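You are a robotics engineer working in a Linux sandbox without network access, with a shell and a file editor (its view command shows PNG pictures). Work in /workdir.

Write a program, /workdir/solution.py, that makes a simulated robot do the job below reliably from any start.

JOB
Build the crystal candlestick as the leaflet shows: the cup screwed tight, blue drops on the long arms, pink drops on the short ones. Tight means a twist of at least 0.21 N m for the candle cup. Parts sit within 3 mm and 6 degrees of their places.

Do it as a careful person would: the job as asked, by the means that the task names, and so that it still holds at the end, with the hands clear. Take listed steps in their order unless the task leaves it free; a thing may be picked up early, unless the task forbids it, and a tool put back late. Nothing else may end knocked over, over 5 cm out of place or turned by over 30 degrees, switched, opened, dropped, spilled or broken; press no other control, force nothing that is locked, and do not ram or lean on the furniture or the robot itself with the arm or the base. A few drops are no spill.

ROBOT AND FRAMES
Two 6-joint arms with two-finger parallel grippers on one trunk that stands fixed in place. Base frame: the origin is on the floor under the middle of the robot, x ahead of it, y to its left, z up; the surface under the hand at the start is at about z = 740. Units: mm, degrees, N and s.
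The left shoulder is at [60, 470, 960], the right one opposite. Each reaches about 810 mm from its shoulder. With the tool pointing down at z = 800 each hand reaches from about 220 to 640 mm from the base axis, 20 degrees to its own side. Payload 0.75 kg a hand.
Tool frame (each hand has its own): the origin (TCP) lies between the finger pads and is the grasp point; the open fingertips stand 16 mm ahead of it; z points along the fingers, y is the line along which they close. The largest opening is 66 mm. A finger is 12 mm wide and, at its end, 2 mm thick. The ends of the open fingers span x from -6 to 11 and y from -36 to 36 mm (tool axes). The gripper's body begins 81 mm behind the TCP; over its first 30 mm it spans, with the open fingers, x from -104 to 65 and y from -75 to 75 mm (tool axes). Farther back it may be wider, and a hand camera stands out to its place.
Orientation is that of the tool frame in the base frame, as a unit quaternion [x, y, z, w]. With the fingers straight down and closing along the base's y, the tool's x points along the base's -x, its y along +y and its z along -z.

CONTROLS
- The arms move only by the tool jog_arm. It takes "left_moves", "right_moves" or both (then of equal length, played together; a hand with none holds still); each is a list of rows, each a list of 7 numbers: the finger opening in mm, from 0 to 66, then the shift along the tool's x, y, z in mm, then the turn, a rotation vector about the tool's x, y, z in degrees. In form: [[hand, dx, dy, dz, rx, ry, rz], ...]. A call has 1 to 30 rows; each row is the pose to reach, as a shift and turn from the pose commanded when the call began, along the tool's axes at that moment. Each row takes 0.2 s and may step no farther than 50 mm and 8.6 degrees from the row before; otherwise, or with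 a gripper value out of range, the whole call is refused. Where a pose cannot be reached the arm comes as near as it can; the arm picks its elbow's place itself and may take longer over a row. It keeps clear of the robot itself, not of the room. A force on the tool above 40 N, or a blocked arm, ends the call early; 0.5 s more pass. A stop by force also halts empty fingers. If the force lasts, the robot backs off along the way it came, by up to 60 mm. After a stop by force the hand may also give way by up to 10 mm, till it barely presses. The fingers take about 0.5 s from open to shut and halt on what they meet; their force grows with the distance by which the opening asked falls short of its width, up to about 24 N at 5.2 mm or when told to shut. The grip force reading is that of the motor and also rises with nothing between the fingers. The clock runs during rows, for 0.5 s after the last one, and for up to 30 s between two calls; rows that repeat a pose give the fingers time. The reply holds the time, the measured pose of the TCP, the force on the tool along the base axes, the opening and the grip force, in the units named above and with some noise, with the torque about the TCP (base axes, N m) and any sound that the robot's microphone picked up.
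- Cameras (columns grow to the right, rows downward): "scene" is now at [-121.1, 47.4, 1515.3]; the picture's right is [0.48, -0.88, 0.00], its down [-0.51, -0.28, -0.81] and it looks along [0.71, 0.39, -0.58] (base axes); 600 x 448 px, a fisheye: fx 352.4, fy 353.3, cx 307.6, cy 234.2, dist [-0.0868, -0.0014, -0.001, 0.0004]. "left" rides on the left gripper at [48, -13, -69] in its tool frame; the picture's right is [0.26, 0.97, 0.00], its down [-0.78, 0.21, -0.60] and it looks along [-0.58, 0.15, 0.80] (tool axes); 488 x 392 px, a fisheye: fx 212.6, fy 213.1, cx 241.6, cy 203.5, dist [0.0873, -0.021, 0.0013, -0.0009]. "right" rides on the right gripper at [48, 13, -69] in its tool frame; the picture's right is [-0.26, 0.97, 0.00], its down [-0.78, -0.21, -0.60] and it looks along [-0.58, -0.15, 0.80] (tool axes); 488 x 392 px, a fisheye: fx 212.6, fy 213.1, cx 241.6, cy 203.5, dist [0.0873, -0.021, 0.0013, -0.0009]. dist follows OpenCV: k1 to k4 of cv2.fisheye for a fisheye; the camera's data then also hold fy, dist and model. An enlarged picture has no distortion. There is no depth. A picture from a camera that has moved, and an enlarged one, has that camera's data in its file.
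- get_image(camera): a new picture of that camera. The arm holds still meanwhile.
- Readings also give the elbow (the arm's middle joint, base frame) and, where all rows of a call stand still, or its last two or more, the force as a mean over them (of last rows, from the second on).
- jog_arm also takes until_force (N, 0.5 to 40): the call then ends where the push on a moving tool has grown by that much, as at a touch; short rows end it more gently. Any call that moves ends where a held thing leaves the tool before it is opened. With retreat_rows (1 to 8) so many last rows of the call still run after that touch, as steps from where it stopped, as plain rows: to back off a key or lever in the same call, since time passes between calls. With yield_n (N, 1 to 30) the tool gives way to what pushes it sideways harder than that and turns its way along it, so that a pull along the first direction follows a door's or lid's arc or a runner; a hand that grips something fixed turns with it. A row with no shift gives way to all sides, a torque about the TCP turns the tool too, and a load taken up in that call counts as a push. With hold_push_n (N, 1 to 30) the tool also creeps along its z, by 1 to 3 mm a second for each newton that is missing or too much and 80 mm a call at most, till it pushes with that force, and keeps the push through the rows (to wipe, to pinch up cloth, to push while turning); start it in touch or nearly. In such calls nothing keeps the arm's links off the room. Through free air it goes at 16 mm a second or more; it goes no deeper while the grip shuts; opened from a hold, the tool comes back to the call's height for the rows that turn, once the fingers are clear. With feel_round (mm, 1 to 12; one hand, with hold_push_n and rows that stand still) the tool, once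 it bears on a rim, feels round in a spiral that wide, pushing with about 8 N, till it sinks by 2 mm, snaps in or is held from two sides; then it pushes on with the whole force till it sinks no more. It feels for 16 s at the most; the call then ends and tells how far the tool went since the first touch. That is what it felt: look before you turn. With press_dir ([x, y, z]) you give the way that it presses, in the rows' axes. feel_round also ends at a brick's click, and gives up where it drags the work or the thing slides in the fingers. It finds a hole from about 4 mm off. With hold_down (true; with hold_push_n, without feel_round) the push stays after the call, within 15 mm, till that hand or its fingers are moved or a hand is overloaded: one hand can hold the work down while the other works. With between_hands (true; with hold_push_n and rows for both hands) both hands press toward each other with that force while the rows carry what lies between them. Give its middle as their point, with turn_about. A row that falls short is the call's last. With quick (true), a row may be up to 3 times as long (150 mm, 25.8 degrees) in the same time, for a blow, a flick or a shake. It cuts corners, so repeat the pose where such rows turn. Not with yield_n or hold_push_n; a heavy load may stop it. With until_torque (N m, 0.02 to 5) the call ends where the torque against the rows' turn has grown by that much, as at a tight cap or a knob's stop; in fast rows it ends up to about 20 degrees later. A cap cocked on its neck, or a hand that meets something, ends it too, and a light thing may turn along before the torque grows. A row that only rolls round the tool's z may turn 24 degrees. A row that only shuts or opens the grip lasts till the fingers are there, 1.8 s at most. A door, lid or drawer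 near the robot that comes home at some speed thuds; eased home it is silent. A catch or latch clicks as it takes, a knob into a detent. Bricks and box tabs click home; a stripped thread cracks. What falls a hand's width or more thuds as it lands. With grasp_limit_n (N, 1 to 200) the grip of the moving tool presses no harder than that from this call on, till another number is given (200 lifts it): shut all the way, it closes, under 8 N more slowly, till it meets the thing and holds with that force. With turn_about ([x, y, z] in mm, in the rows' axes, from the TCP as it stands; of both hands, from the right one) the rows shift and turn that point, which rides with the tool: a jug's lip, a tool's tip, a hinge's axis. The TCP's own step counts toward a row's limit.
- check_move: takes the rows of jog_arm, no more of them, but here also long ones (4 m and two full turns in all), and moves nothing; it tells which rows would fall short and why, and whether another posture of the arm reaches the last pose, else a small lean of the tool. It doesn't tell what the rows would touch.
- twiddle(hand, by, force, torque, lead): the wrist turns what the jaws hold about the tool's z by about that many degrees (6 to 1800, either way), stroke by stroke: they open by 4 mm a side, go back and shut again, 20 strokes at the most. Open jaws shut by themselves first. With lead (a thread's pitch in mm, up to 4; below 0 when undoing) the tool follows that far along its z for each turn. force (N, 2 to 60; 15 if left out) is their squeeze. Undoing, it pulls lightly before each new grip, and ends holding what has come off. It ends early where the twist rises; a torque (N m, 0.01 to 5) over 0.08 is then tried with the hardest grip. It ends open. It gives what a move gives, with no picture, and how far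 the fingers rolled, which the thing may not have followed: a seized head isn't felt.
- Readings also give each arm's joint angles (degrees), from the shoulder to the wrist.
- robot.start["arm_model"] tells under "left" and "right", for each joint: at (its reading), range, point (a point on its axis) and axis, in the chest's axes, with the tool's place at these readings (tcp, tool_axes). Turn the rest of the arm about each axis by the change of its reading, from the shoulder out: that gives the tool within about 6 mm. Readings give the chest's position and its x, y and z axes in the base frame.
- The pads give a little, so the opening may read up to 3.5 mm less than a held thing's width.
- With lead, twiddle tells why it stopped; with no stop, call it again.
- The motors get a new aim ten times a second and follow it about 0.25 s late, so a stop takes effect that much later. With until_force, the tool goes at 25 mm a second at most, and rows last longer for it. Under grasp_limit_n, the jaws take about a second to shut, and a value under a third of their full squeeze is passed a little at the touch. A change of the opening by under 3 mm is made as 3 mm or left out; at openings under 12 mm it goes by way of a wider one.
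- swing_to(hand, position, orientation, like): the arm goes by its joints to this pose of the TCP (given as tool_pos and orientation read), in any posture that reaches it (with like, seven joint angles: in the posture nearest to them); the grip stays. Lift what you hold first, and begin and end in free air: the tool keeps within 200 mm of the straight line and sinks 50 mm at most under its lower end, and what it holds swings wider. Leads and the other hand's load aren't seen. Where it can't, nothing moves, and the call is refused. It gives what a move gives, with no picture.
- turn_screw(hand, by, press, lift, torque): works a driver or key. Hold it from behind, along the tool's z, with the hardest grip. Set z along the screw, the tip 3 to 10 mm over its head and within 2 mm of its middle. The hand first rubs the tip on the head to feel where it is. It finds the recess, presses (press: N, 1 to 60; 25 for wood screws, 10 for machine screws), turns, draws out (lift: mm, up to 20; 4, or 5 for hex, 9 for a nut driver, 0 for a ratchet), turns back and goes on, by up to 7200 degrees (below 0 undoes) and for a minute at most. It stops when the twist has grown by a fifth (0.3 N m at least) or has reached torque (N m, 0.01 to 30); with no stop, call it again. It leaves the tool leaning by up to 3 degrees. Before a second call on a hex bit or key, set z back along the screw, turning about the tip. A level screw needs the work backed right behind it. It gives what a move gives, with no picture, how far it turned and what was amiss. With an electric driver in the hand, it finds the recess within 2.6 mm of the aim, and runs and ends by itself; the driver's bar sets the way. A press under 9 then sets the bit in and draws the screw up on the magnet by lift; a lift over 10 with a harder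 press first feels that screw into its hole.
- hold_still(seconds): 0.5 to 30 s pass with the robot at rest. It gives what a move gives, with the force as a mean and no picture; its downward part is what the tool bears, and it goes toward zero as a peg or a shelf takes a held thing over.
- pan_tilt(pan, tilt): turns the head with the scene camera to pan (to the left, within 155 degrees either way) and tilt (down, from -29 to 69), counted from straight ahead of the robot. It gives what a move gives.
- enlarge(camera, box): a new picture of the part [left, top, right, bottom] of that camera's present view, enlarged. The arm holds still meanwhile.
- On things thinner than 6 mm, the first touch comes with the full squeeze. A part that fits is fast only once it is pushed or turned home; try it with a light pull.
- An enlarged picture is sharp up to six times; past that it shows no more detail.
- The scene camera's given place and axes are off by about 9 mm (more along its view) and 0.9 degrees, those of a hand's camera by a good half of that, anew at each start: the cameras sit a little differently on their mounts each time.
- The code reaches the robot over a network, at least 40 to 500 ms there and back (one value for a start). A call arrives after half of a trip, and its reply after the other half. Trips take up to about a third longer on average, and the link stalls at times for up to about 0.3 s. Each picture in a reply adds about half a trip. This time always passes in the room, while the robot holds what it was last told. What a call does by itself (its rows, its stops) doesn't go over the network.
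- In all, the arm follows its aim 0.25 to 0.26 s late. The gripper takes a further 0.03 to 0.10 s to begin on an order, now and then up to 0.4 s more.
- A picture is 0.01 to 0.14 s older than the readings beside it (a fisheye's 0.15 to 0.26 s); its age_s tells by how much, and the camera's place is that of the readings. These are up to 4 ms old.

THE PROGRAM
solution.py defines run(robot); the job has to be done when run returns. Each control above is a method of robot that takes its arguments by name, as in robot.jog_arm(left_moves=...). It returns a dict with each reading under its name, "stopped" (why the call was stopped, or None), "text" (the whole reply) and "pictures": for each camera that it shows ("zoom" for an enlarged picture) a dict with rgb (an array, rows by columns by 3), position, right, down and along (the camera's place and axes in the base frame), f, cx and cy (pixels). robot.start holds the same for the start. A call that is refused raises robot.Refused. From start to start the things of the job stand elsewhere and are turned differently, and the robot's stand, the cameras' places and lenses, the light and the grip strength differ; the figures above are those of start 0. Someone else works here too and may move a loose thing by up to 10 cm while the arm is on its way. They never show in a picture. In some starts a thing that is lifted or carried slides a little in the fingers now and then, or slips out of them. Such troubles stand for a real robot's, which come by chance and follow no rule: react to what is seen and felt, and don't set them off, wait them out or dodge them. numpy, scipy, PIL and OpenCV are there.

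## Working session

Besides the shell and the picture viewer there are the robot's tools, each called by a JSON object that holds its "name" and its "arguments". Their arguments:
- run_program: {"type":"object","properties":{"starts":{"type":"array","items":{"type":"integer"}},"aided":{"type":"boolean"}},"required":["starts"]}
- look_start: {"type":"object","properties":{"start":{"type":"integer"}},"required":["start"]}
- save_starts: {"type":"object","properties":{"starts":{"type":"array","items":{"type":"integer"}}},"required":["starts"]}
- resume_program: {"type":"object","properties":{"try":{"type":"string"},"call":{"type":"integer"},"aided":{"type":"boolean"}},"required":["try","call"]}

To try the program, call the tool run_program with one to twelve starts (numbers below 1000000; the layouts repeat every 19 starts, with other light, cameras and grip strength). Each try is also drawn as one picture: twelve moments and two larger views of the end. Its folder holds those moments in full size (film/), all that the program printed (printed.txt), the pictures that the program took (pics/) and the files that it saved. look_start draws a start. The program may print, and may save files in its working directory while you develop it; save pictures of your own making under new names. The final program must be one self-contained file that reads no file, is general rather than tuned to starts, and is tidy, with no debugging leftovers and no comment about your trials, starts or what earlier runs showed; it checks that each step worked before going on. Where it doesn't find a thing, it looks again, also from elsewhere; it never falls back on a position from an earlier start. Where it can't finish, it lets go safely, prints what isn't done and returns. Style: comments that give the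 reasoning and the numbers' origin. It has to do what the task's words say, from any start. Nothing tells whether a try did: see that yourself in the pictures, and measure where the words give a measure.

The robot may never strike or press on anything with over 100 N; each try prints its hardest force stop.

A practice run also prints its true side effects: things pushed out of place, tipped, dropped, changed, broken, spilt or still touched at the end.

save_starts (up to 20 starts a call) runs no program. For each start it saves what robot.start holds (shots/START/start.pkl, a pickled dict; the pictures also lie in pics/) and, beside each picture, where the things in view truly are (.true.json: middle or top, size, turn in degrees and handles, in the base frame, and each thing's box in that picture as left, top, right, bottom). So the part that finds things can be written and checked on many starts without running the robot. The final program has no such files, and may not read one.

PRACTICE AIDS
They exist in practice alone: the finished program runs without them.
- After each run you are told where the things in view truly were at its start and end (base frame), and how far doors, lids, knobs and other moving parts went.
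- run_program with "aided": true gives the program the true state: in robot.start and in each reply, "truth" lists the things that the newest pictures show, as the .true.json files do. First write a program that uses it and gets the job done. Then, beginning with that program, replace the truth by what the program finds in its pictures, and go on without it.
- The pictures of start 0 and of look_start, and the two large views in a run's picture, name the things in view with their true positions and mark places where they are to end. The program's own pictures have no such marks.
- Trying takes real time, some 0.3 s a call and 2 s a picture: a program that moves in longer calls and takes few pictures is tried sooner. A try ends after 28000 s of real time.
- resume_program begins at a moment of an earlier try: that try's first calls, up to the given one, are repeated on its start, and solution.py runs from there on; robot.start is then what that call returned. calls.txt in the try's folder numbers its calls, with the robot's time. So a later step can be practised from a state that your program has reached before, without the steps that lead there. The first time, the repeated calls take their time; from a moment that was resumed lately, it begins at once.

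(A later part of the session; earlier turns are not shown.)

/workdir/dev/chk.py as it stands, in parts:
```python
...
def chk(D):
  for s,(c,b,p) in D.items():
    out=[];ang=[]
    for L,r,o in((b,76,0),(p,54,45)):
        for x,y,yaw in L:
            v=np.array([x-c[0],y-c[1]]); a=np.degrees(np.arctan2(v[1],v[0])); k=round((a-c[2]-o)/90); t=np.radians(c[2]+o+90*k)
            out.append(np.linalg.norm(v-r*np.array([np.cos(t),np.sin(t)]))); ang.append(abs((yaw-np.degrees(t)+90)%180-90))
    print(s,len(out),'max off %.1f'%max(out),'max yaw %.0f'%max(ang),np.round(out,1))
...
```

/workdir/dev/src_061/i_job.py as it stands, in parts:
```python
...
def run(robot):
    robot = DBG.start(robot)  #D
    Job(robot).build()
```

View /tmp/m.png

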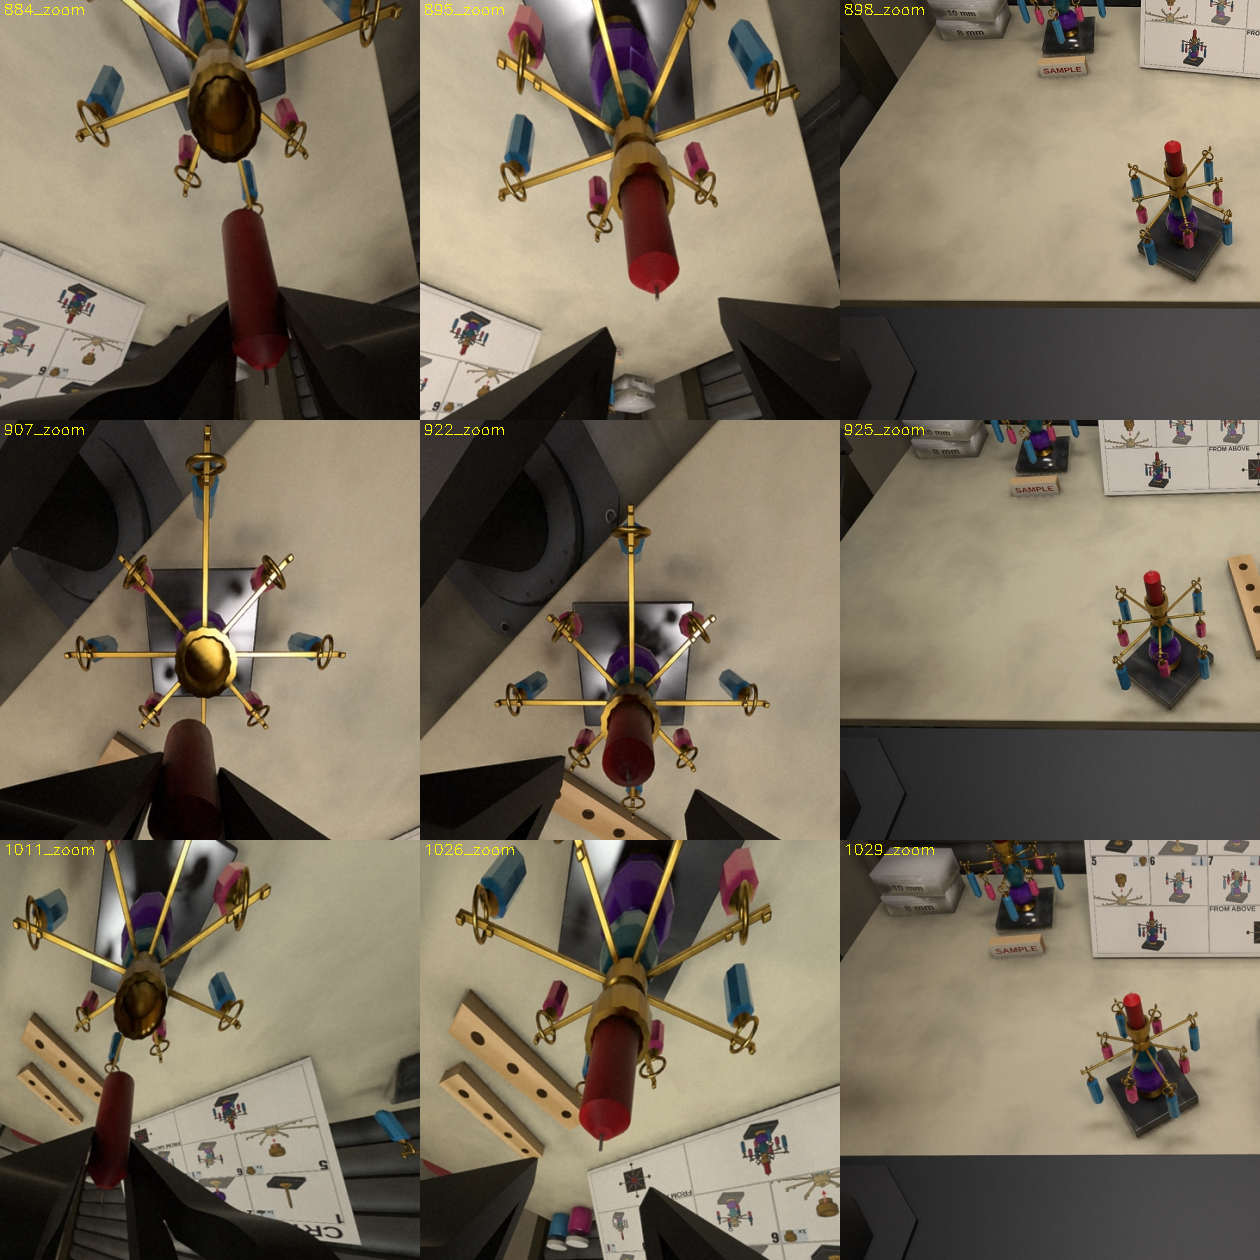

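View /tmp/m2.png

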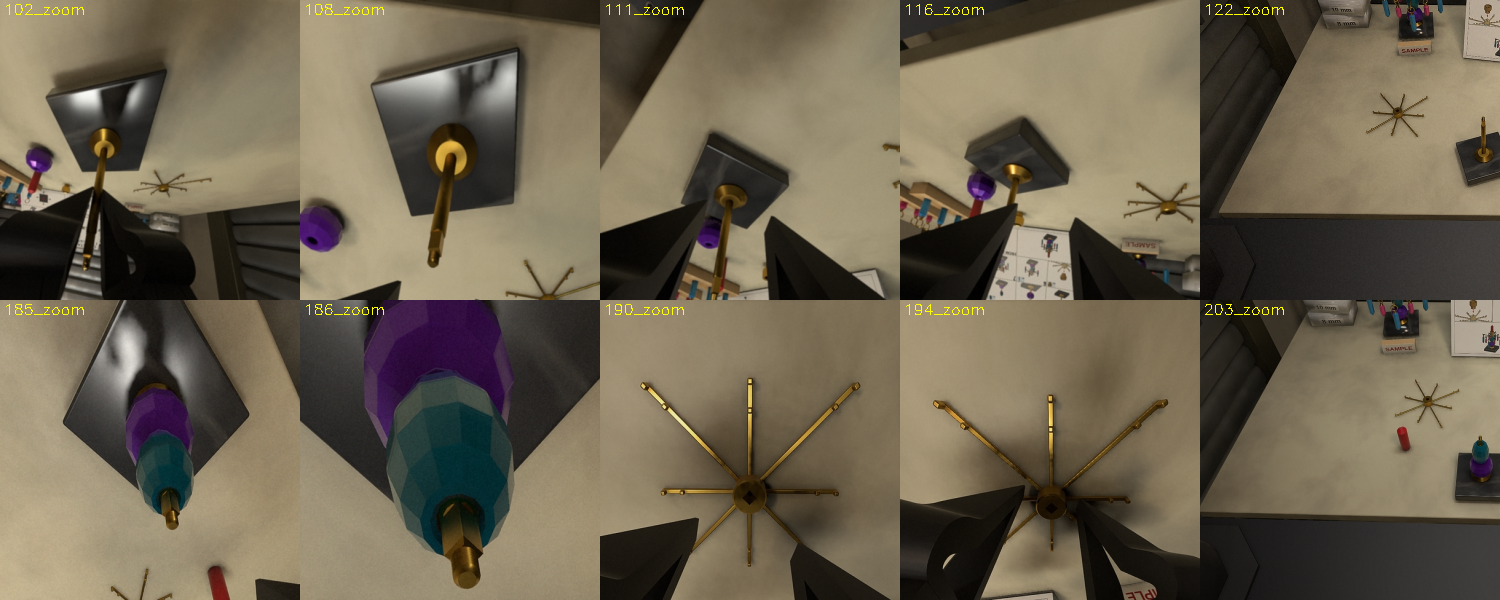

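{"name": "run_program", "arguments": {"starts": [138,139,140,141,142,143,144]}}

```text
start 138: the program ran to its end; ended at 1536 s after 925 calls; force stops 0; side effects: none; picture: runs/062_start138/film.png
truly, at the start (base frame, mm): candlestick foot middle [550.0, 22.0, 817.0], turned 178.0 degrees; round stem bead middle [314.0, 106.0, 761.0], turned 152.0 degrees; long stem bead middle [572.0, -76.0, 768.0], turned -78.0 degrees; hook crown middle [465.0, 279.0, 748.0], turned 156.0 degrees; candle middle [355.0, -187.0, 775.0], turned 172.0 degrees; long prism drop middle [305.0, -111.0, 789.0], turned 28.0 degrees; long prism drop middle [346.0, -90.0, 789.0], turned 28.0 degrees; long prism drop middle [387.0, -68.0, 789.0], turned 28.0 degrees; long prism drop middle [427.0, -47.0, 789.0], turned 28.0 degrees; short prism drop middle [431.0, -284.0, 778.0], turned 22.0 degrees; short prism drop middle [473.0, -266.0, 778.0], turned 22.0 degrees; short prism drop middle [516.0, -249.0, 778.0], turned 22.0 degrees; short prism drop middle [558.0, -232.0, 778.0], turned 22.0 degrees; candle cup middle [428.0, 34.0, 755.0], turned 89.0 degrees; drop holder middle [366.0, -79.0, 753.0], turned -62.0 degrees; drop holder middle [494.0, -258.0, 753.0], turned -68.0 degrees
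truly, at the end (base frame, mm): candlestick foot middle [318.0, 110.0, 817.0], turned -55.0 degrees; round stem bead middle [318.0, 110.0, 793.0], turned 91.0 degrees; long stem bead middle [318.0, 110.0, 842.0], turned -176.0 degrees; hook crown middle [318.0, 110.0, 878.0], turned -55.0 degrees; candle middle [318.0, 110.0, 934.0], turned 146.0 degrees; long prism drop middle [274.0, 172.0, 834.0], turned -55.0 degrees; long prism drop middle [256.0, 66.0, 834.0], turned 35.0 degrees; long prism drop middle [363.0, 48.0, 834.0], turned 125.0 degrees; long prism drop middle [381.0, 154.0, 834.0], turned -146.0 degrees; short prism drop middle [371.0, 101.0, 845.0], turned 170.0 degrees; short prism drop middle [326.0, 163.0, 845.0], turned -100.0 degrees; short prism drop middle [265.0, 118.0, 845.0], turned -11.0 degrees; short prism drop middle [310.0, 57.0, 845.0], turned 80.0 degrees; candle cup middle [318.0, 110.0, 901.0], turned -38.0 degrees; drop holder middle [493.0, -259.0, 753.0], turned -68.0 degrees
Could not put on the long bead: the long bead is not where it was.
The candlestick is built; the cup took 0.27 N m.

start 139: the program ran to its end; ended at 1532 s after 883 calls; force stops 0; side effects: none; picture: runs/062_start139/film.png
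truly, at the start (base frame, mm): candlestick foot middle [444.0, 65.0, 817.0], turned 82.0 degrees; round stem bead middle [317.0, 161.0, 761.0], turned 4.0 degrees; long stem bead middle [294.0, -294.0, 768.0], turned -91.0 degrees; hook crown middle [505.0, 289.0, 748.0], turned -67.0 degrees; candle middle [455.0, -36.0, 775.0], turned -22.0 degrees; long prism drop middle [330.0, -128.0, 789.0], turned 9.0 degrees; long prism drop middle [375.0, -121.0, 789.0], turned 9.0 degrees; long prism drop middle [421.0, -115.0, 789.0], turned 9.0 degrees; long prism drop middle [466.0, -108.0, 789.0], turned 9.0 degrees; short prism drop middle [367.0, -206.0, 778.0], turned -11.0 degrees; short prism drop middle [412.0, -215.0, 778.0], turned -11.0 degrees; short prism drop middle [457.0, -224.0, 778.0], turned -11.0 degrees; short prism drop middle [502.0, -233.0, 778.0], turned -11.0 degrees; candle cup middle [290.0, -21.0, 755.0], turned -50.0 degrees; drop holder middle [435.0, -219.0, 753.0], turned -101.0 degrees; drop holder middle [398.0, -118.0, 753.0], turned -81.0 degrees
truly, at the end (base frame, mm): candlestick foot middle [304.0, 46.0, 817.0], turned 84.0 degrees; round stem bead middle [304.0, 46.0, 793.0], turned 59.0 degrees; long stem bead middle [304.0, 46.0, 842.0], turned -178.0 degrees; hook crown middle [304.0, 46.0, 878.0], turned -97.0 degrees; candle middle [303.0, 46.0, 934.0], turned 8.0 degrees; long prism drop middle [296.0, -30.0, 834.0], turned 83.0 degrees; long prism drop middle [379.0, 38.0, 834.0], turned 173.0 degrees; long prism drop middle [313.0, 121.0, 834.0], turned -97.0 degrees; long prism drop middle [229.0, 55.0, 834.0], turned -7.0 degrees; short prism drop middle [270.0, 88.0, 845.0], turned -52.0 degrees; short prism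 drop middle [346.0, 79.0, 845.0], turned -141.0 degrees; short prism drop middle [262.0, 12.0, 845.0], turned 38.0 degrees; short prism drop middle [337.0, 3.0, 845.0], turned 128.0 degrees; candle cup middle [304.0, 46.0, 901.0], turned -156.0 degrees; drop holder middle [433.0, -221.0, 753.0], turned -101.0 degrees
The candlestick is built; the cup took 0.30 N m.

start 140: the program ran to its end; ended at 1945 s after 1034 calls; force stops 0; side effects: none; picture: runs/062_start140/film.png
truly, at the start (base frame, mm): candlestick foot middle [554.0, 59.0, 817.0], turned -110.0 degrees; round stem bead middle [302.0, 259.0, 761.0], turned -116.0 degrees; long stem bead middle [326.0, -194.0, 768.0], turned -122.0 degrees; hook crown middle [459.0, 283.0, 748.0], turned 98.0 degrees; candle middle [331.0, 121.0, 775.0], turned -80.0 degrees; long prism drop middle [313.0, 3.0, 789.0], turned -26.0 degrees; long prism drop middle [354.0, -17.0, 789.0], turned -26.0 degrees; long prism drop middle [395.0, -37.0, 789.0], turned -26.0 degrees; long prism drop middle [436.0, -58.0, 789.0], turned -26.0 degrees; short prism drop middle [424.0, -229.0, 778.0], turned 11.0 degrees; short prism drop middle [470.0, -221.0, 778.0], turned 11.0 degrees; short prism drop middle [515.0, -212.0, 778.0], turned 11.0 degrees; short prism drop middle [560.0, -203.0, 778.0], turned 11.0 degrees; candle cup middle [406.0, 84.0, 755.0], turned -9.0 degrees; drop holder middle [374.0, -27.0, 753.0], turned -116.0 degrees; drop holder middle [492.0, -216.0, 753.0], turned -79.0 degrees
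truly, at the end (base frame, mm): candlestick foot middle [437.0, 117.0, 817.0], turned -77.0 degrees; round stem bead middle [437.0, 117.0, 793.0], turned 54.0 degrees; long stem bead middle [437.0, 117.0, 842.0], turned -109.0 degrees; hook crown middle [437.0, 117.0, 878.0], turned -167.0 degrees; candle middle [436.0, 117.0, 934.0], turned -16.0 degrees; long prism drop middle [363.0, 100.0, 834.0], turned 13.0 degrees; long prism drop middle [454.0, 43.0, 834.0], turned 103.0 degrees; long prism drop middle [420.0, 190.0, 834.0], turned -77.0 degrees; long prism drop middle [510.0, 133.0, 834.0], turned -167.0 degrees; short prism drop middle [483.0, 88.0, 845.0], turned 148.0 degrees; short prism drop middle [465.0, 162.0, 845.0], turned -123.0 degrees; short prism drop middle [391.0, 146.0, 845.0], turned -32.0 degrees; short prism drop middle [408.0, 70.0, 845.0], turned 57.0 degrees; candle cup middle [437.0, 117.0, 901.0], turned -10.0 degrees; drop holder middle [491.0, -216.0, 753.0], turned -79.0 degrees
Could not stand the foot within reach: the cup is not where it was.
The candlestick is built; the cup took 0.27 N m.

start 141: the program ran to its end; ended at 1493 s after 834 calls; force stops 0; side effects: none; picture: runs/062_start141/film.png
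truly, at the start (base frame, mm): candlestick foot middle [399.0, 54.0, 817.0], turned 1.0 degrees; round stem bead middle [397.0, 225.0, 761.0], turned -103.0 degrees; long stem bead middle [527.0, 25.0, 768.0], turned -26.0 degrees; hook crown middle [562.0, 247.0, 748.0], turned 82.0 degrees; candle middle [611.0, 94.0, 775.0], turned 73.0 degrees; long prism drop middle [503.0, -91.0, 789.0], turned -2.0 degrees; long prism drop middle [549.0, -93.0, 789.0], turned -2.0 degrees; long prism drop middle [595.0, -95.0, 789.0], turned -2.0 degrees; long prism drop middle [641.0, -97.0, 789.0], turned -2.0 degrees; short prism drop middle [309.0, -233.0, 778.0], turned -17.0 degrees; short prism drop middle [353.0, -246.0, 778.0], turned -17.0 degrees; short prism drop middle [397.0, -260.0, 778.0], turned -17.0 degrees; short prism drop middle [441.0, -273.0, 778.0], turned -17.0 degrees; candle cup middle [324.0, -145.0, 755.0], turned 102.0 degrees; drop holder middle [375.0, -253.0, 753.0], turned -107.0 degrees; drop holder middle [572.0, -94.0, 753.0], turned -92.0 degrees
truly, at the end (base frame, mm): candlestick foot middle [333.0, 70.0, 817.0], turned -53.0 degrees; round stem bead middle [333.0, 70.0, 793.0], turned -168.0 degrees; long stem bead middle [333.0, 69.0, 842.0], turned -78.0 degrees; hook crown middle [333.0, 69.0, 878.0], turned 37.0 degrees; candle middle [333.0, 70.0, 934.0], turned 59.0 degrees; long prism drop middle [273.0, 24.0, 834.0], turned 37.0 degrees; long prism drop middle [379.0, 10.0, 834.0], turned 127.0 degrees; long prism drop middle [393.0, 115.0, 834.0], turned -143.0 degrees; long prism drop middle [288.0, 129.0, 834.0], turned -53.0 degrees; short prism drop middle [386.0, 61.0, 845.0], turned -8.0 degrees; short prism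 drop middle [280.0, 77.0, 845.0], turned -8.0 degrees; short prism drop middle [326.0, 16.0, 845.0], turned 81.0 degrees; candle cup middle [333.0, 70.0, 901.0], turned 120.0 degrees; drop holder middle [377.0, -251.0, 753.0], turned -108.0 degrees
The candlestick is built; the cup took 0.27 N m.

start 142: the program ran to its end; ended at 1536 s after 877 calls; force stops 0; side effects: none; picture: runs/062_start142/film.png
truly, at the start (base frame, mm): candlestick foot middle [525.0, -2.0, 817.0], turned 157.0 degrees; round stem bead middle [346.0, 54.0, 761.0], turned -131.0 degrees; long stem bead middle [632.0, -129.0, 768.0], turned 3.0 degrees; hook crown middle [533.0, 240.0, 748.0], turned 23.0 degrees; candle middle [368.0, -76.0, 775.0], turned 72.0 degrees; long prism drop middle [467.0, -192.0, 789.0], turned -7.0 degrees; long prism drop middle [513.0, -197.0, 789.0], turned -7.0 degrees; long prism drop middle [559.0, -202.0, 789.0], turned -7.0 degrees; long prism drop middle [604.0, -207.0, 789.0], turned -7.0 degrees; short prism drop middle [333.0, -298.0, 778.0], turned 10.0 degrees; short prism drop middle [378.0, -290.0, 778.0], turned 10.0 degrees; short prism drop middle [424.0, -282.0, 778.0], turned 10.0 degrees; short prism drop middle [469.0, -275.0, 778.0], turned 10.0 degrees; candle cup middle [313.0, -49.0, 755.0], turned 166.0 degrees; drop holder middle [401.0, -286.0, 753.0], turned -80.0 degrees; drop holder middle [536.0, -199.0, 753.0], turned -97.0 degrees
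truly, at the end (base frame, mm): candlestick foot middle [387.0, 109.0, 817.0], turned 119.0 degrees; round stem bead middle [388.0, 109.0, 793.0], turned -76.0 degrees; long stem bead middle [388.0, 109.0, 842.0], turned 39.0 degrees; hook crown middle [387.0, 109.0, 878.0], turned -62.0 degrees; candle middle [388.0, 109.0, 934.0], turned 55.0 degrees; long prism drop middle [322.0, 73.0, 834.0], turned 28.0 degrees; long prism drop middle [352.0, 175.0, 834.0], turned -62.0 degrees; long prism drop middle [424.0, 43.0, 834.0], turned 118.0 degrees; long prism drop middle [454.0, 146.0, 834.0], turned -152.0 degrees; short prism drop middle [336.0, 124.0, 845.0], turned -17.0 degrees; short prism drop middle [372.0, 58.0, 845.0], turned 73.0 degrees; candle cup middle [387.0, 109.0, 901.0], turned 63.0 degrees; drop holder middle [402.0, -288.0, 753.0], turned -80.0 degrees
Could not stand the foot within reach: the foot is not where it was.
The candlestick is built; the cup took 0.32 N m.

start 143: the program ran to its end; ended at 1511 s after 928 calls; force stops 0; side effects: none; picture: runs/062_start143/film.png
truly, at the start (base frame, mm): candlestick foot middle [544.0, 20.0, 817.0], turned -164.0 degrees; round stem bead middle [318.0, 161.0, 761.0], turned -98.0 degrees; long stem bead middle [350.0, 7.0, 768.0], turned -17.0 degrees; hook crown middle [477.0, 246.0, 748.0], turned 89.0 degrees; candle middle [586.0, -289.0, 775.0], turned -93.0 degrees; long prism drop middle [404.0, -104.0, 789.0], turned 6.0 degrees; long prism drop middle [450.0, -99.0, 789.0], turned 6.0 degrees; long prism drop middle [496.0, -95.0, 789.0], turned 6.0 degrees; long prism drop middle [541.0, -91.0, 789.0], turned 6.0 degrees; short prism drop middle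 [436.0, -180.0, 778.0], turned 0.0 degrees; short prism drop middle [482.0, -180.0, 778.0], turned 0.0 degrees; short prism drop middle [528.0, -180.0, 778.0], turned 0.0 degrees; short prism drop middle [574.0, -181.0, 778.0], turned 0.0 degrees; candle cup middle [347.0, -199.0, 755.0], turned 46.0 degrees; drop holder middle [473.0, -97.0, 753.0], turned -84.0 degrees; drop holder middle [505.0, -180.0, 753.0], turned -90.0 degrees
truly, at the end (base frame, mm): candlestick foot middle [331.0, 126.0, 817.0], turned 146.0 degrees; round stem bead middle [331.0, 127.0, 793.0], turned -44.0 degrees; long stem bead middle [331.0, 126.0, 842.0], turned -110.0 degrees; hook crown middle [331.0, 126.0, 878.0], turned -34.0 degrees; candle middle [331.0, 126.0, 934.0], turned -85.0 degrees; long prism drop middle [268.0, 168.0, 834.0], turned -34.0 degrees; long prism drop middle [290.0, 64.0, 834.0], turned 56.0 degrees; long prism drop middle [394.0, 84.0, 834.0], turned 146.0 degrees; long prism drop middle [374.0, 189.0, 834.0], turned -124.0 degrees; short prism drop middle [384.0, 136.0, 845.0], turned -169.0 degrees; short prism drop middle [320.0, 178.0, 845.0], turned -79.0 degrees; short prism drop middle [279.0, 115.0, 845.0], turned 11.0 degrees; candle cup middle [331.0, 126.0, 901.0], turned 2.0 degrees
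The candlestick is built; the cup took 0.30 N m.

start 144: the program ran to its end; ended at 1485 s after 877 calls; force stops 0; side effects: none; picture: runs/062_start144/film.png
truly, at the start (base frame, mm): candlestick foot middle [403.0, 22.0, 817.0], turned 13.0 degrees; round stem bead middle [467.0, 177.0, 761.0], turned -71.0 degrees; long stem bead middle [277.0, -224.0, 768.0], turned -116.0 degrees; hook crown middle [379.0, 375.0, 748.0], turned -102.0 degrees; candle middle [403.0, 118.0, 775.0], turned -114.0 degrees; long prism drop middle [380.0, -136.0, 789.0], turned 10.0 degrees; long prism drop middle [426.0, -127.0, 789.0], turned 10.0 degrees; long prism drop middle [471.0, -119.0, 789.0], turned 10.0 degrees; long prism drop middle [516.0, -111.0, 789.0], turned 10.0 degrees; short prism drop middle [377.0, -235.0, 778.0], turned 12.0 degrees; short prism drop middle [422.0, -226.0, 778.0], turned 12.0 degrees; short prism drop middle [467.0, -217.0, 778.0], turned 12.0 degrees; short prism drop middle [512.0, -208.0, 778.0], turned 12.0 degrees; candle cup middle [564.0, 83.0, 755.0], turned 28.0 degrees; drop holder middle [445.0, -221.0, 753.0], turned -78.0 degrees; drop holder middle [448.0, -123.0, 753.0], turned -80.0 degrees
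truly, at the end (base frame, mm): candlestick foot middle [278.0, 88.0, 817.0], turned -117.0 degrees; round stem bead middle [278.0, 87.0, 793.0], turned 72.0 degrees; long stem bead middle [279.0, 88.0, 842.0], turned 57.0 degrees; hook crown middle [278.0, 87.0, 878.0], turned 62.0 degrees; candle middle [278.0, 88.0, 934.0], turned -162.0 degrees; long prism drop middle [211.0, 122.0, 834.0], turned -28.0 degrees; long prism drop middle [244.0, 20.0, 834.0], turned 62.0 degrees; long prism drop middle [346.0, 52.0, 834.0], turned 153.0 degrees; long prism drop middle [313.0, 154.0, 834.0], turned -118.0 degrees; short prism drop middle [329.0, 104.0, 845.0], turned -163.0 degrees; short prism drop middle [262.0, 139.0, 845.0], turned -73.0 degrees; short prism drop middle [227.0, 71.0, 845.0], turned 17.0 degrees; short prism drop middle [295.0, 36.0, 845.0], turned 107.0 degrees; candle cup middle [278.0, 88.0, 901.0], turned -134.0 degrees; drop holder middle [443.0, -222.0, 753.0], turned -79.0 degrees
Could not put on the round bead: the foot is not where it was.
The candlestick is built; the cup took 0.27 N m.
```

```bash
cd /workdir && cmp solution.py dev/final_061.py && echo same && cat dev/chk.py && ls runs | tail -20 && ls runs/062_start141 runs/062_start141/pics | tail -40
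```

```text
same
# dev only: checks end truth typed from the run replies: crown x y yaw | blue x y yaw ... | pink ...
import numpy as np,sys
D={
74:((327,68,132),[(274,124,-47),(272,16,42),(379,12,132),(383,119,-138)],[(380,66,177),(328,121,-93),(272,69,-2),(326,13,87)]),
75:((316,9,13),[(389,27,-167),(297,83,-77),(331,-64,-77),(241,-9,13)],[(270,36,-32),(343,55,-122),(288,-38,58),(362,-20,148)]),
76:((370,58,50),[(312,106,-40),(322,0,50),(429,11,140),(418,117,-130)],[(424,64,-176),(365,112,-85),(315,52,4),(376,4,95)]),
77:((320,32,1),[(397,35,-178),(323,-43,91),(317,108,-89),(244,29,2)],[(281,69,-44),(356,71,-134),(283,-8,47),(360,-5,137)]),
78:((307,147,135),[(253,200,-46),(360,94,134),(359,201,-135),(253,94,45)],[(253,146,0)]),
79:((320,116,27),[(285,183,-63),(355,50,117),(253,80,28),(386,151,-153)],[(372,100,161),(336,169,-109),(268,131,-18),(305,64,72)]),
80:((314,28,-73),[(337,-43,107),(386,52,-163),(290,100,-73),(241,4,17)],[(265,52,-28),(338,76,-118),(289,-22,62),(362,3,152)]),
81:((325,115,47),[(268,167,-43),(274,60,46),(382,63,137),(377,171,-134)],[(380,118,-179),(323,169,-89),(272,113,1),(327,60,92)]),
82:((427,120,112),[(398,190,-69),(359,91,21),(456,50,112),(497,149,-158)],[(478,99,157),(448,171,-114),(378,140,-24),(407,70,66)]),
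83:((316,184,22),[(344,113,-68),(247,156,22),(386,214,-158),(288,254,-68)],[(366,164,156),(336,234,-114),(266,205,-24),(296,135,66)]),
84:((311,87,-48),[(256,36,42),(363,30,131),(367,138,-138),(260,142,-49)],[(313,142,-93),(258,89,-3),(309,33,87)]),
85:((322,124,-157),[(292,193,-67),(252,94,22),(351,55,113),(393,155,-158)],[(342,175,-112),(271,145,-23),(302,75,67)]),
86:((337,123,-78),[(319,197,-78),(263,105,12),(354,48,102),(411,140,-167)],[(365,169,-124),(383,94,147),(291,151,-32),(308,76,57)]),
87:((336,64,136),[(280,116,-44),(283,8,46),(391,12,135),(388,120,-134)],[(388,66,-180),(334,118,-89),(281,62,1),(338,9,90)]),
}
def chk(D):
  for s,(c,b,p) in D.items():
    out=[];ang=[]
    for L,r,o in((b,76,0),(p,54,45)):
        for x,y,yaw in L:
            v=np.array([x-c[0],y-c[1]]); a=np.degrees(np.arctan2(v[1],v[0])); k=round((a-c[2]-o)/90); t=np.radians(c[2]+o+90*k)
            out.append(np.linalg.norm(v-r*np.array([np.cos(t),np.sin(t)]))); ang.append(abs((yaw-np.degrees(t)+90)%180-90))
    print(s,len(out),'max off %.1f'%max(out),'max yaw %.0f'%max(ang),np.round(out,1))
if __name__=='__main__': chk(D)
060_start61
061_start126
061_start127
061_start128
061_start129
061_start130
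061_start131
061_start132
061_start133
061_start134
061_start135
061_start136
061_start137
062_start138
062_start139
062_start140
062_start141
062_start142
062_start143
062_start144
859_zoom.json
859_zoom.png
860_zoom.json
860_zoom.png
861_zoom.json
861_zoom.png
862_zoom.json
862_zoom.png
863_zoom.json
863_zoom.png
864_zoom.json
864_zoom.png
865_zoom.json
865_zoom.png
867_zoom.json
867_zoom.png
869_zoom.json
869_zoom.png
871_zoom.json
871_zoom.png
873_zoom.json
873_zoom.png
877_zoom.json
877_zoom.png
878_zoom.json
878_zoom.png
880_zoom.json
880_zoom.png
881_zoom.json
881_zoom.png
883_zoom.json
883_zoom.png
890_zoom.json
890_zoom.png
891_zoom.json
891_zoom.png
893_zoom.json
893_zoom.png
894_zoom.json
894_zoom.png
```

```bash
cd /workdir/dev && python3 -c "
from chk import chk
D={138:((318,110,-55),[(274,172,-55),(256,66,35),(363,48,125),(381,154,-146)],[(371,101,170),(326,163,-100),(265,118,-11),(310,57,80)]), 139:((304,46,-97),[(296,-30,83),(379,38,173),(313,121,-97),(229,55,-7)],[(270,88,-52),(346,79,-141),(262,12,38),(337,3,128)]), 140:((437,117,-167),[(363,100,13),(454,43,103),(420,190,-77),(510,133,-167)],[(483,88,148),(465,162,-123),(391,146,-32),(408,70,57)]), 141:((333,69,37),[(273,24,37),(379,10,127),(393,115,-143),(288,129,-53)],[(386,61,-8),(280,77,-8),(326,16,81)]), 142:((387,109,-62),[(322,73,28),(352,175,-62),(424,43,118),(454,146,-152)],[(336,124,-17),(372,58,73)]), 143:((331,126,-34),[(268,168,-34),(290,64,56),(394,84,146),(374,189,-124)],[(384,136,-169),(320,178,-79),(279,115,11)]), 144:((278,87,62),[(211,122,-28),(244,20,62),(346,52,153),(313,154,-118)],[(329,104,-163),(262,139,-73),(227,71,17),(295,36,107)])}
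chk(D)
"; cd /workdir; for s in 141 142 143; do echo == $s; ls runs/062_start$s; ls runs/062_start$s/film; tail -15 runs/062_start$s/printed.txt; done; cat mont.py
```

```text
138 8 max off 1.4 max yaw 1 [0.5 0.5 1.4 0.8 0.4 1.4 1.4 1.4]
139 8 max off 1.4 max yaw 1 [1.4 1.3 0.5 0.5 0.9 0.6 0.9 0.5]
140 8 max off 1.5 max yaw 1 [0.1 0.1 1.1 1.5 0.4 1.  0.4 1.3]
141 7 max off 1.7 max yaw 1 [1.  1.7 0.7 1.  0.7 0.7 0.7]
142 6 max off 2.1 max yaw 0 [2.1 1.3 1.7 1.3 1.  1. ]
143 7 max off 1.8 max yaw 0 [0.5 1.8 0.5 0.5 0.3 1.2 1.2]
144 8 max off 1.7 max yaw 1 [0.7 1.7 1.1 0.7 1.4 0.4 0.7 1.4]
== 141
calls.txt
film
film.png
pics
printed.txt
solution.py
00_0s.png
01_41s.png
02_100s.png
03_150s.png
04_242s.png
05_334s.png
06_529s.png
07_727s.png
08_897s.png
09_1058s.png
10_1302s.png
11_1493s.png
The candlestick is built; the cup took 0.27 N m.
== 142
calls.txt
film
film.png
pics
printed.txt
solution.py
00_0s.png
01_51s.png
02_103s.png
03_153s.png
04_253s.png
05_353s.png
06_552s.png
07_762s.png
08_939s.png
09_1097s.png
10_1363s.png
11_1536s.png
Could not stand the foot within reach: the foot is not where it was.
The candlestick is built; the cup took 0.32 N m.
== 143
calls.txt
film
film.png
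pics
printed.txt
solution.py
00_0s.png
01_59s.png
02_99s.png
03_167s.png
04_235s.png
05_366s.png
06_514s.png
07_749s.png
08_877s.png
09_1079s.png
10_1265s.png
11_1511s.png
The candlestick is built; the cup took 0.30 N m.
import sys,cv2,numpy as np
# usage: mont.py out cols size files...
out,cols,size=sys.argv[1],int(sys.argv[2]),int(sys.argv[3])
ims=[]
for f in sys.argv[4:]:
    im=cv2.imread(f)
    s=size/max(im.shape[:2]); im=cv2.resize(im,None,fx=s,fy=s,interpolation=cv2.INTER_AREA if s<1 else cv2.INTER_CUBIC)
    cv2.putText(im,f.split('/')[-1][:-4],(3,14),0,0.5,(0,255,255),1)
    ims.append(im)
h=max(i.shape[0] for i in ims);w=max(i.shape[1] for i in ims)
rows=(len(ims)+cols-1)//cols
M=np.zeros((rows*h,cols*w,3),np.uint8)
for k,i in enumerate(ims): M[k//cols*h:k//cols*h+i.shape[0],k%cols*w:k%cols*w+i.shape[1]]=i
cv2.imwrite(out,M)
```

```bash
cd /workdir; for s in 141 142 143; do python3 - <<EOF
import glob,subprocess
f=sorted(glob.glob('runs/062_start$s/pics/*_zoom.png'),key=lambda p:int(p.split('/')[-1].split('_')[0]))
sel=f[-12:]
print([x.split('/')[-1] for x in sel])
subprocess.run(['python3','mont.py','/tmp/m$s.png','4','380']+sel)
EOF
done
```

```text
['869_zoom.png', '871_zoom.png', '873_zoom.png', '877_zoom.png', '878_zoom.png', '880_zoom.png', '881_zoom.png', '883_zoom.png', '890_zoom.png', '891_zoom.png', '893_zoom.png', '894_zoom.png']
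['908_zoom.png', '910_zoom.png', '912_zoom.png', '917_zoom.png', '918_zoom.png', '920_zoom.png', '921_zoom.png', '924_zoom.png', '933_zoom.png', '934_zoom.png', '936_zoom.png', '937_zoom.png']
['958_zoom.png', '960_zoom.png', '962_zoom.png', '968_zoom.png', '969_zoom.png', '971_zoom.png', '972_zoom.png', '974_zoom.png', '984_zoom.png', '985_zoom.png', '988_zoom.png', '989_zoom.png']
```

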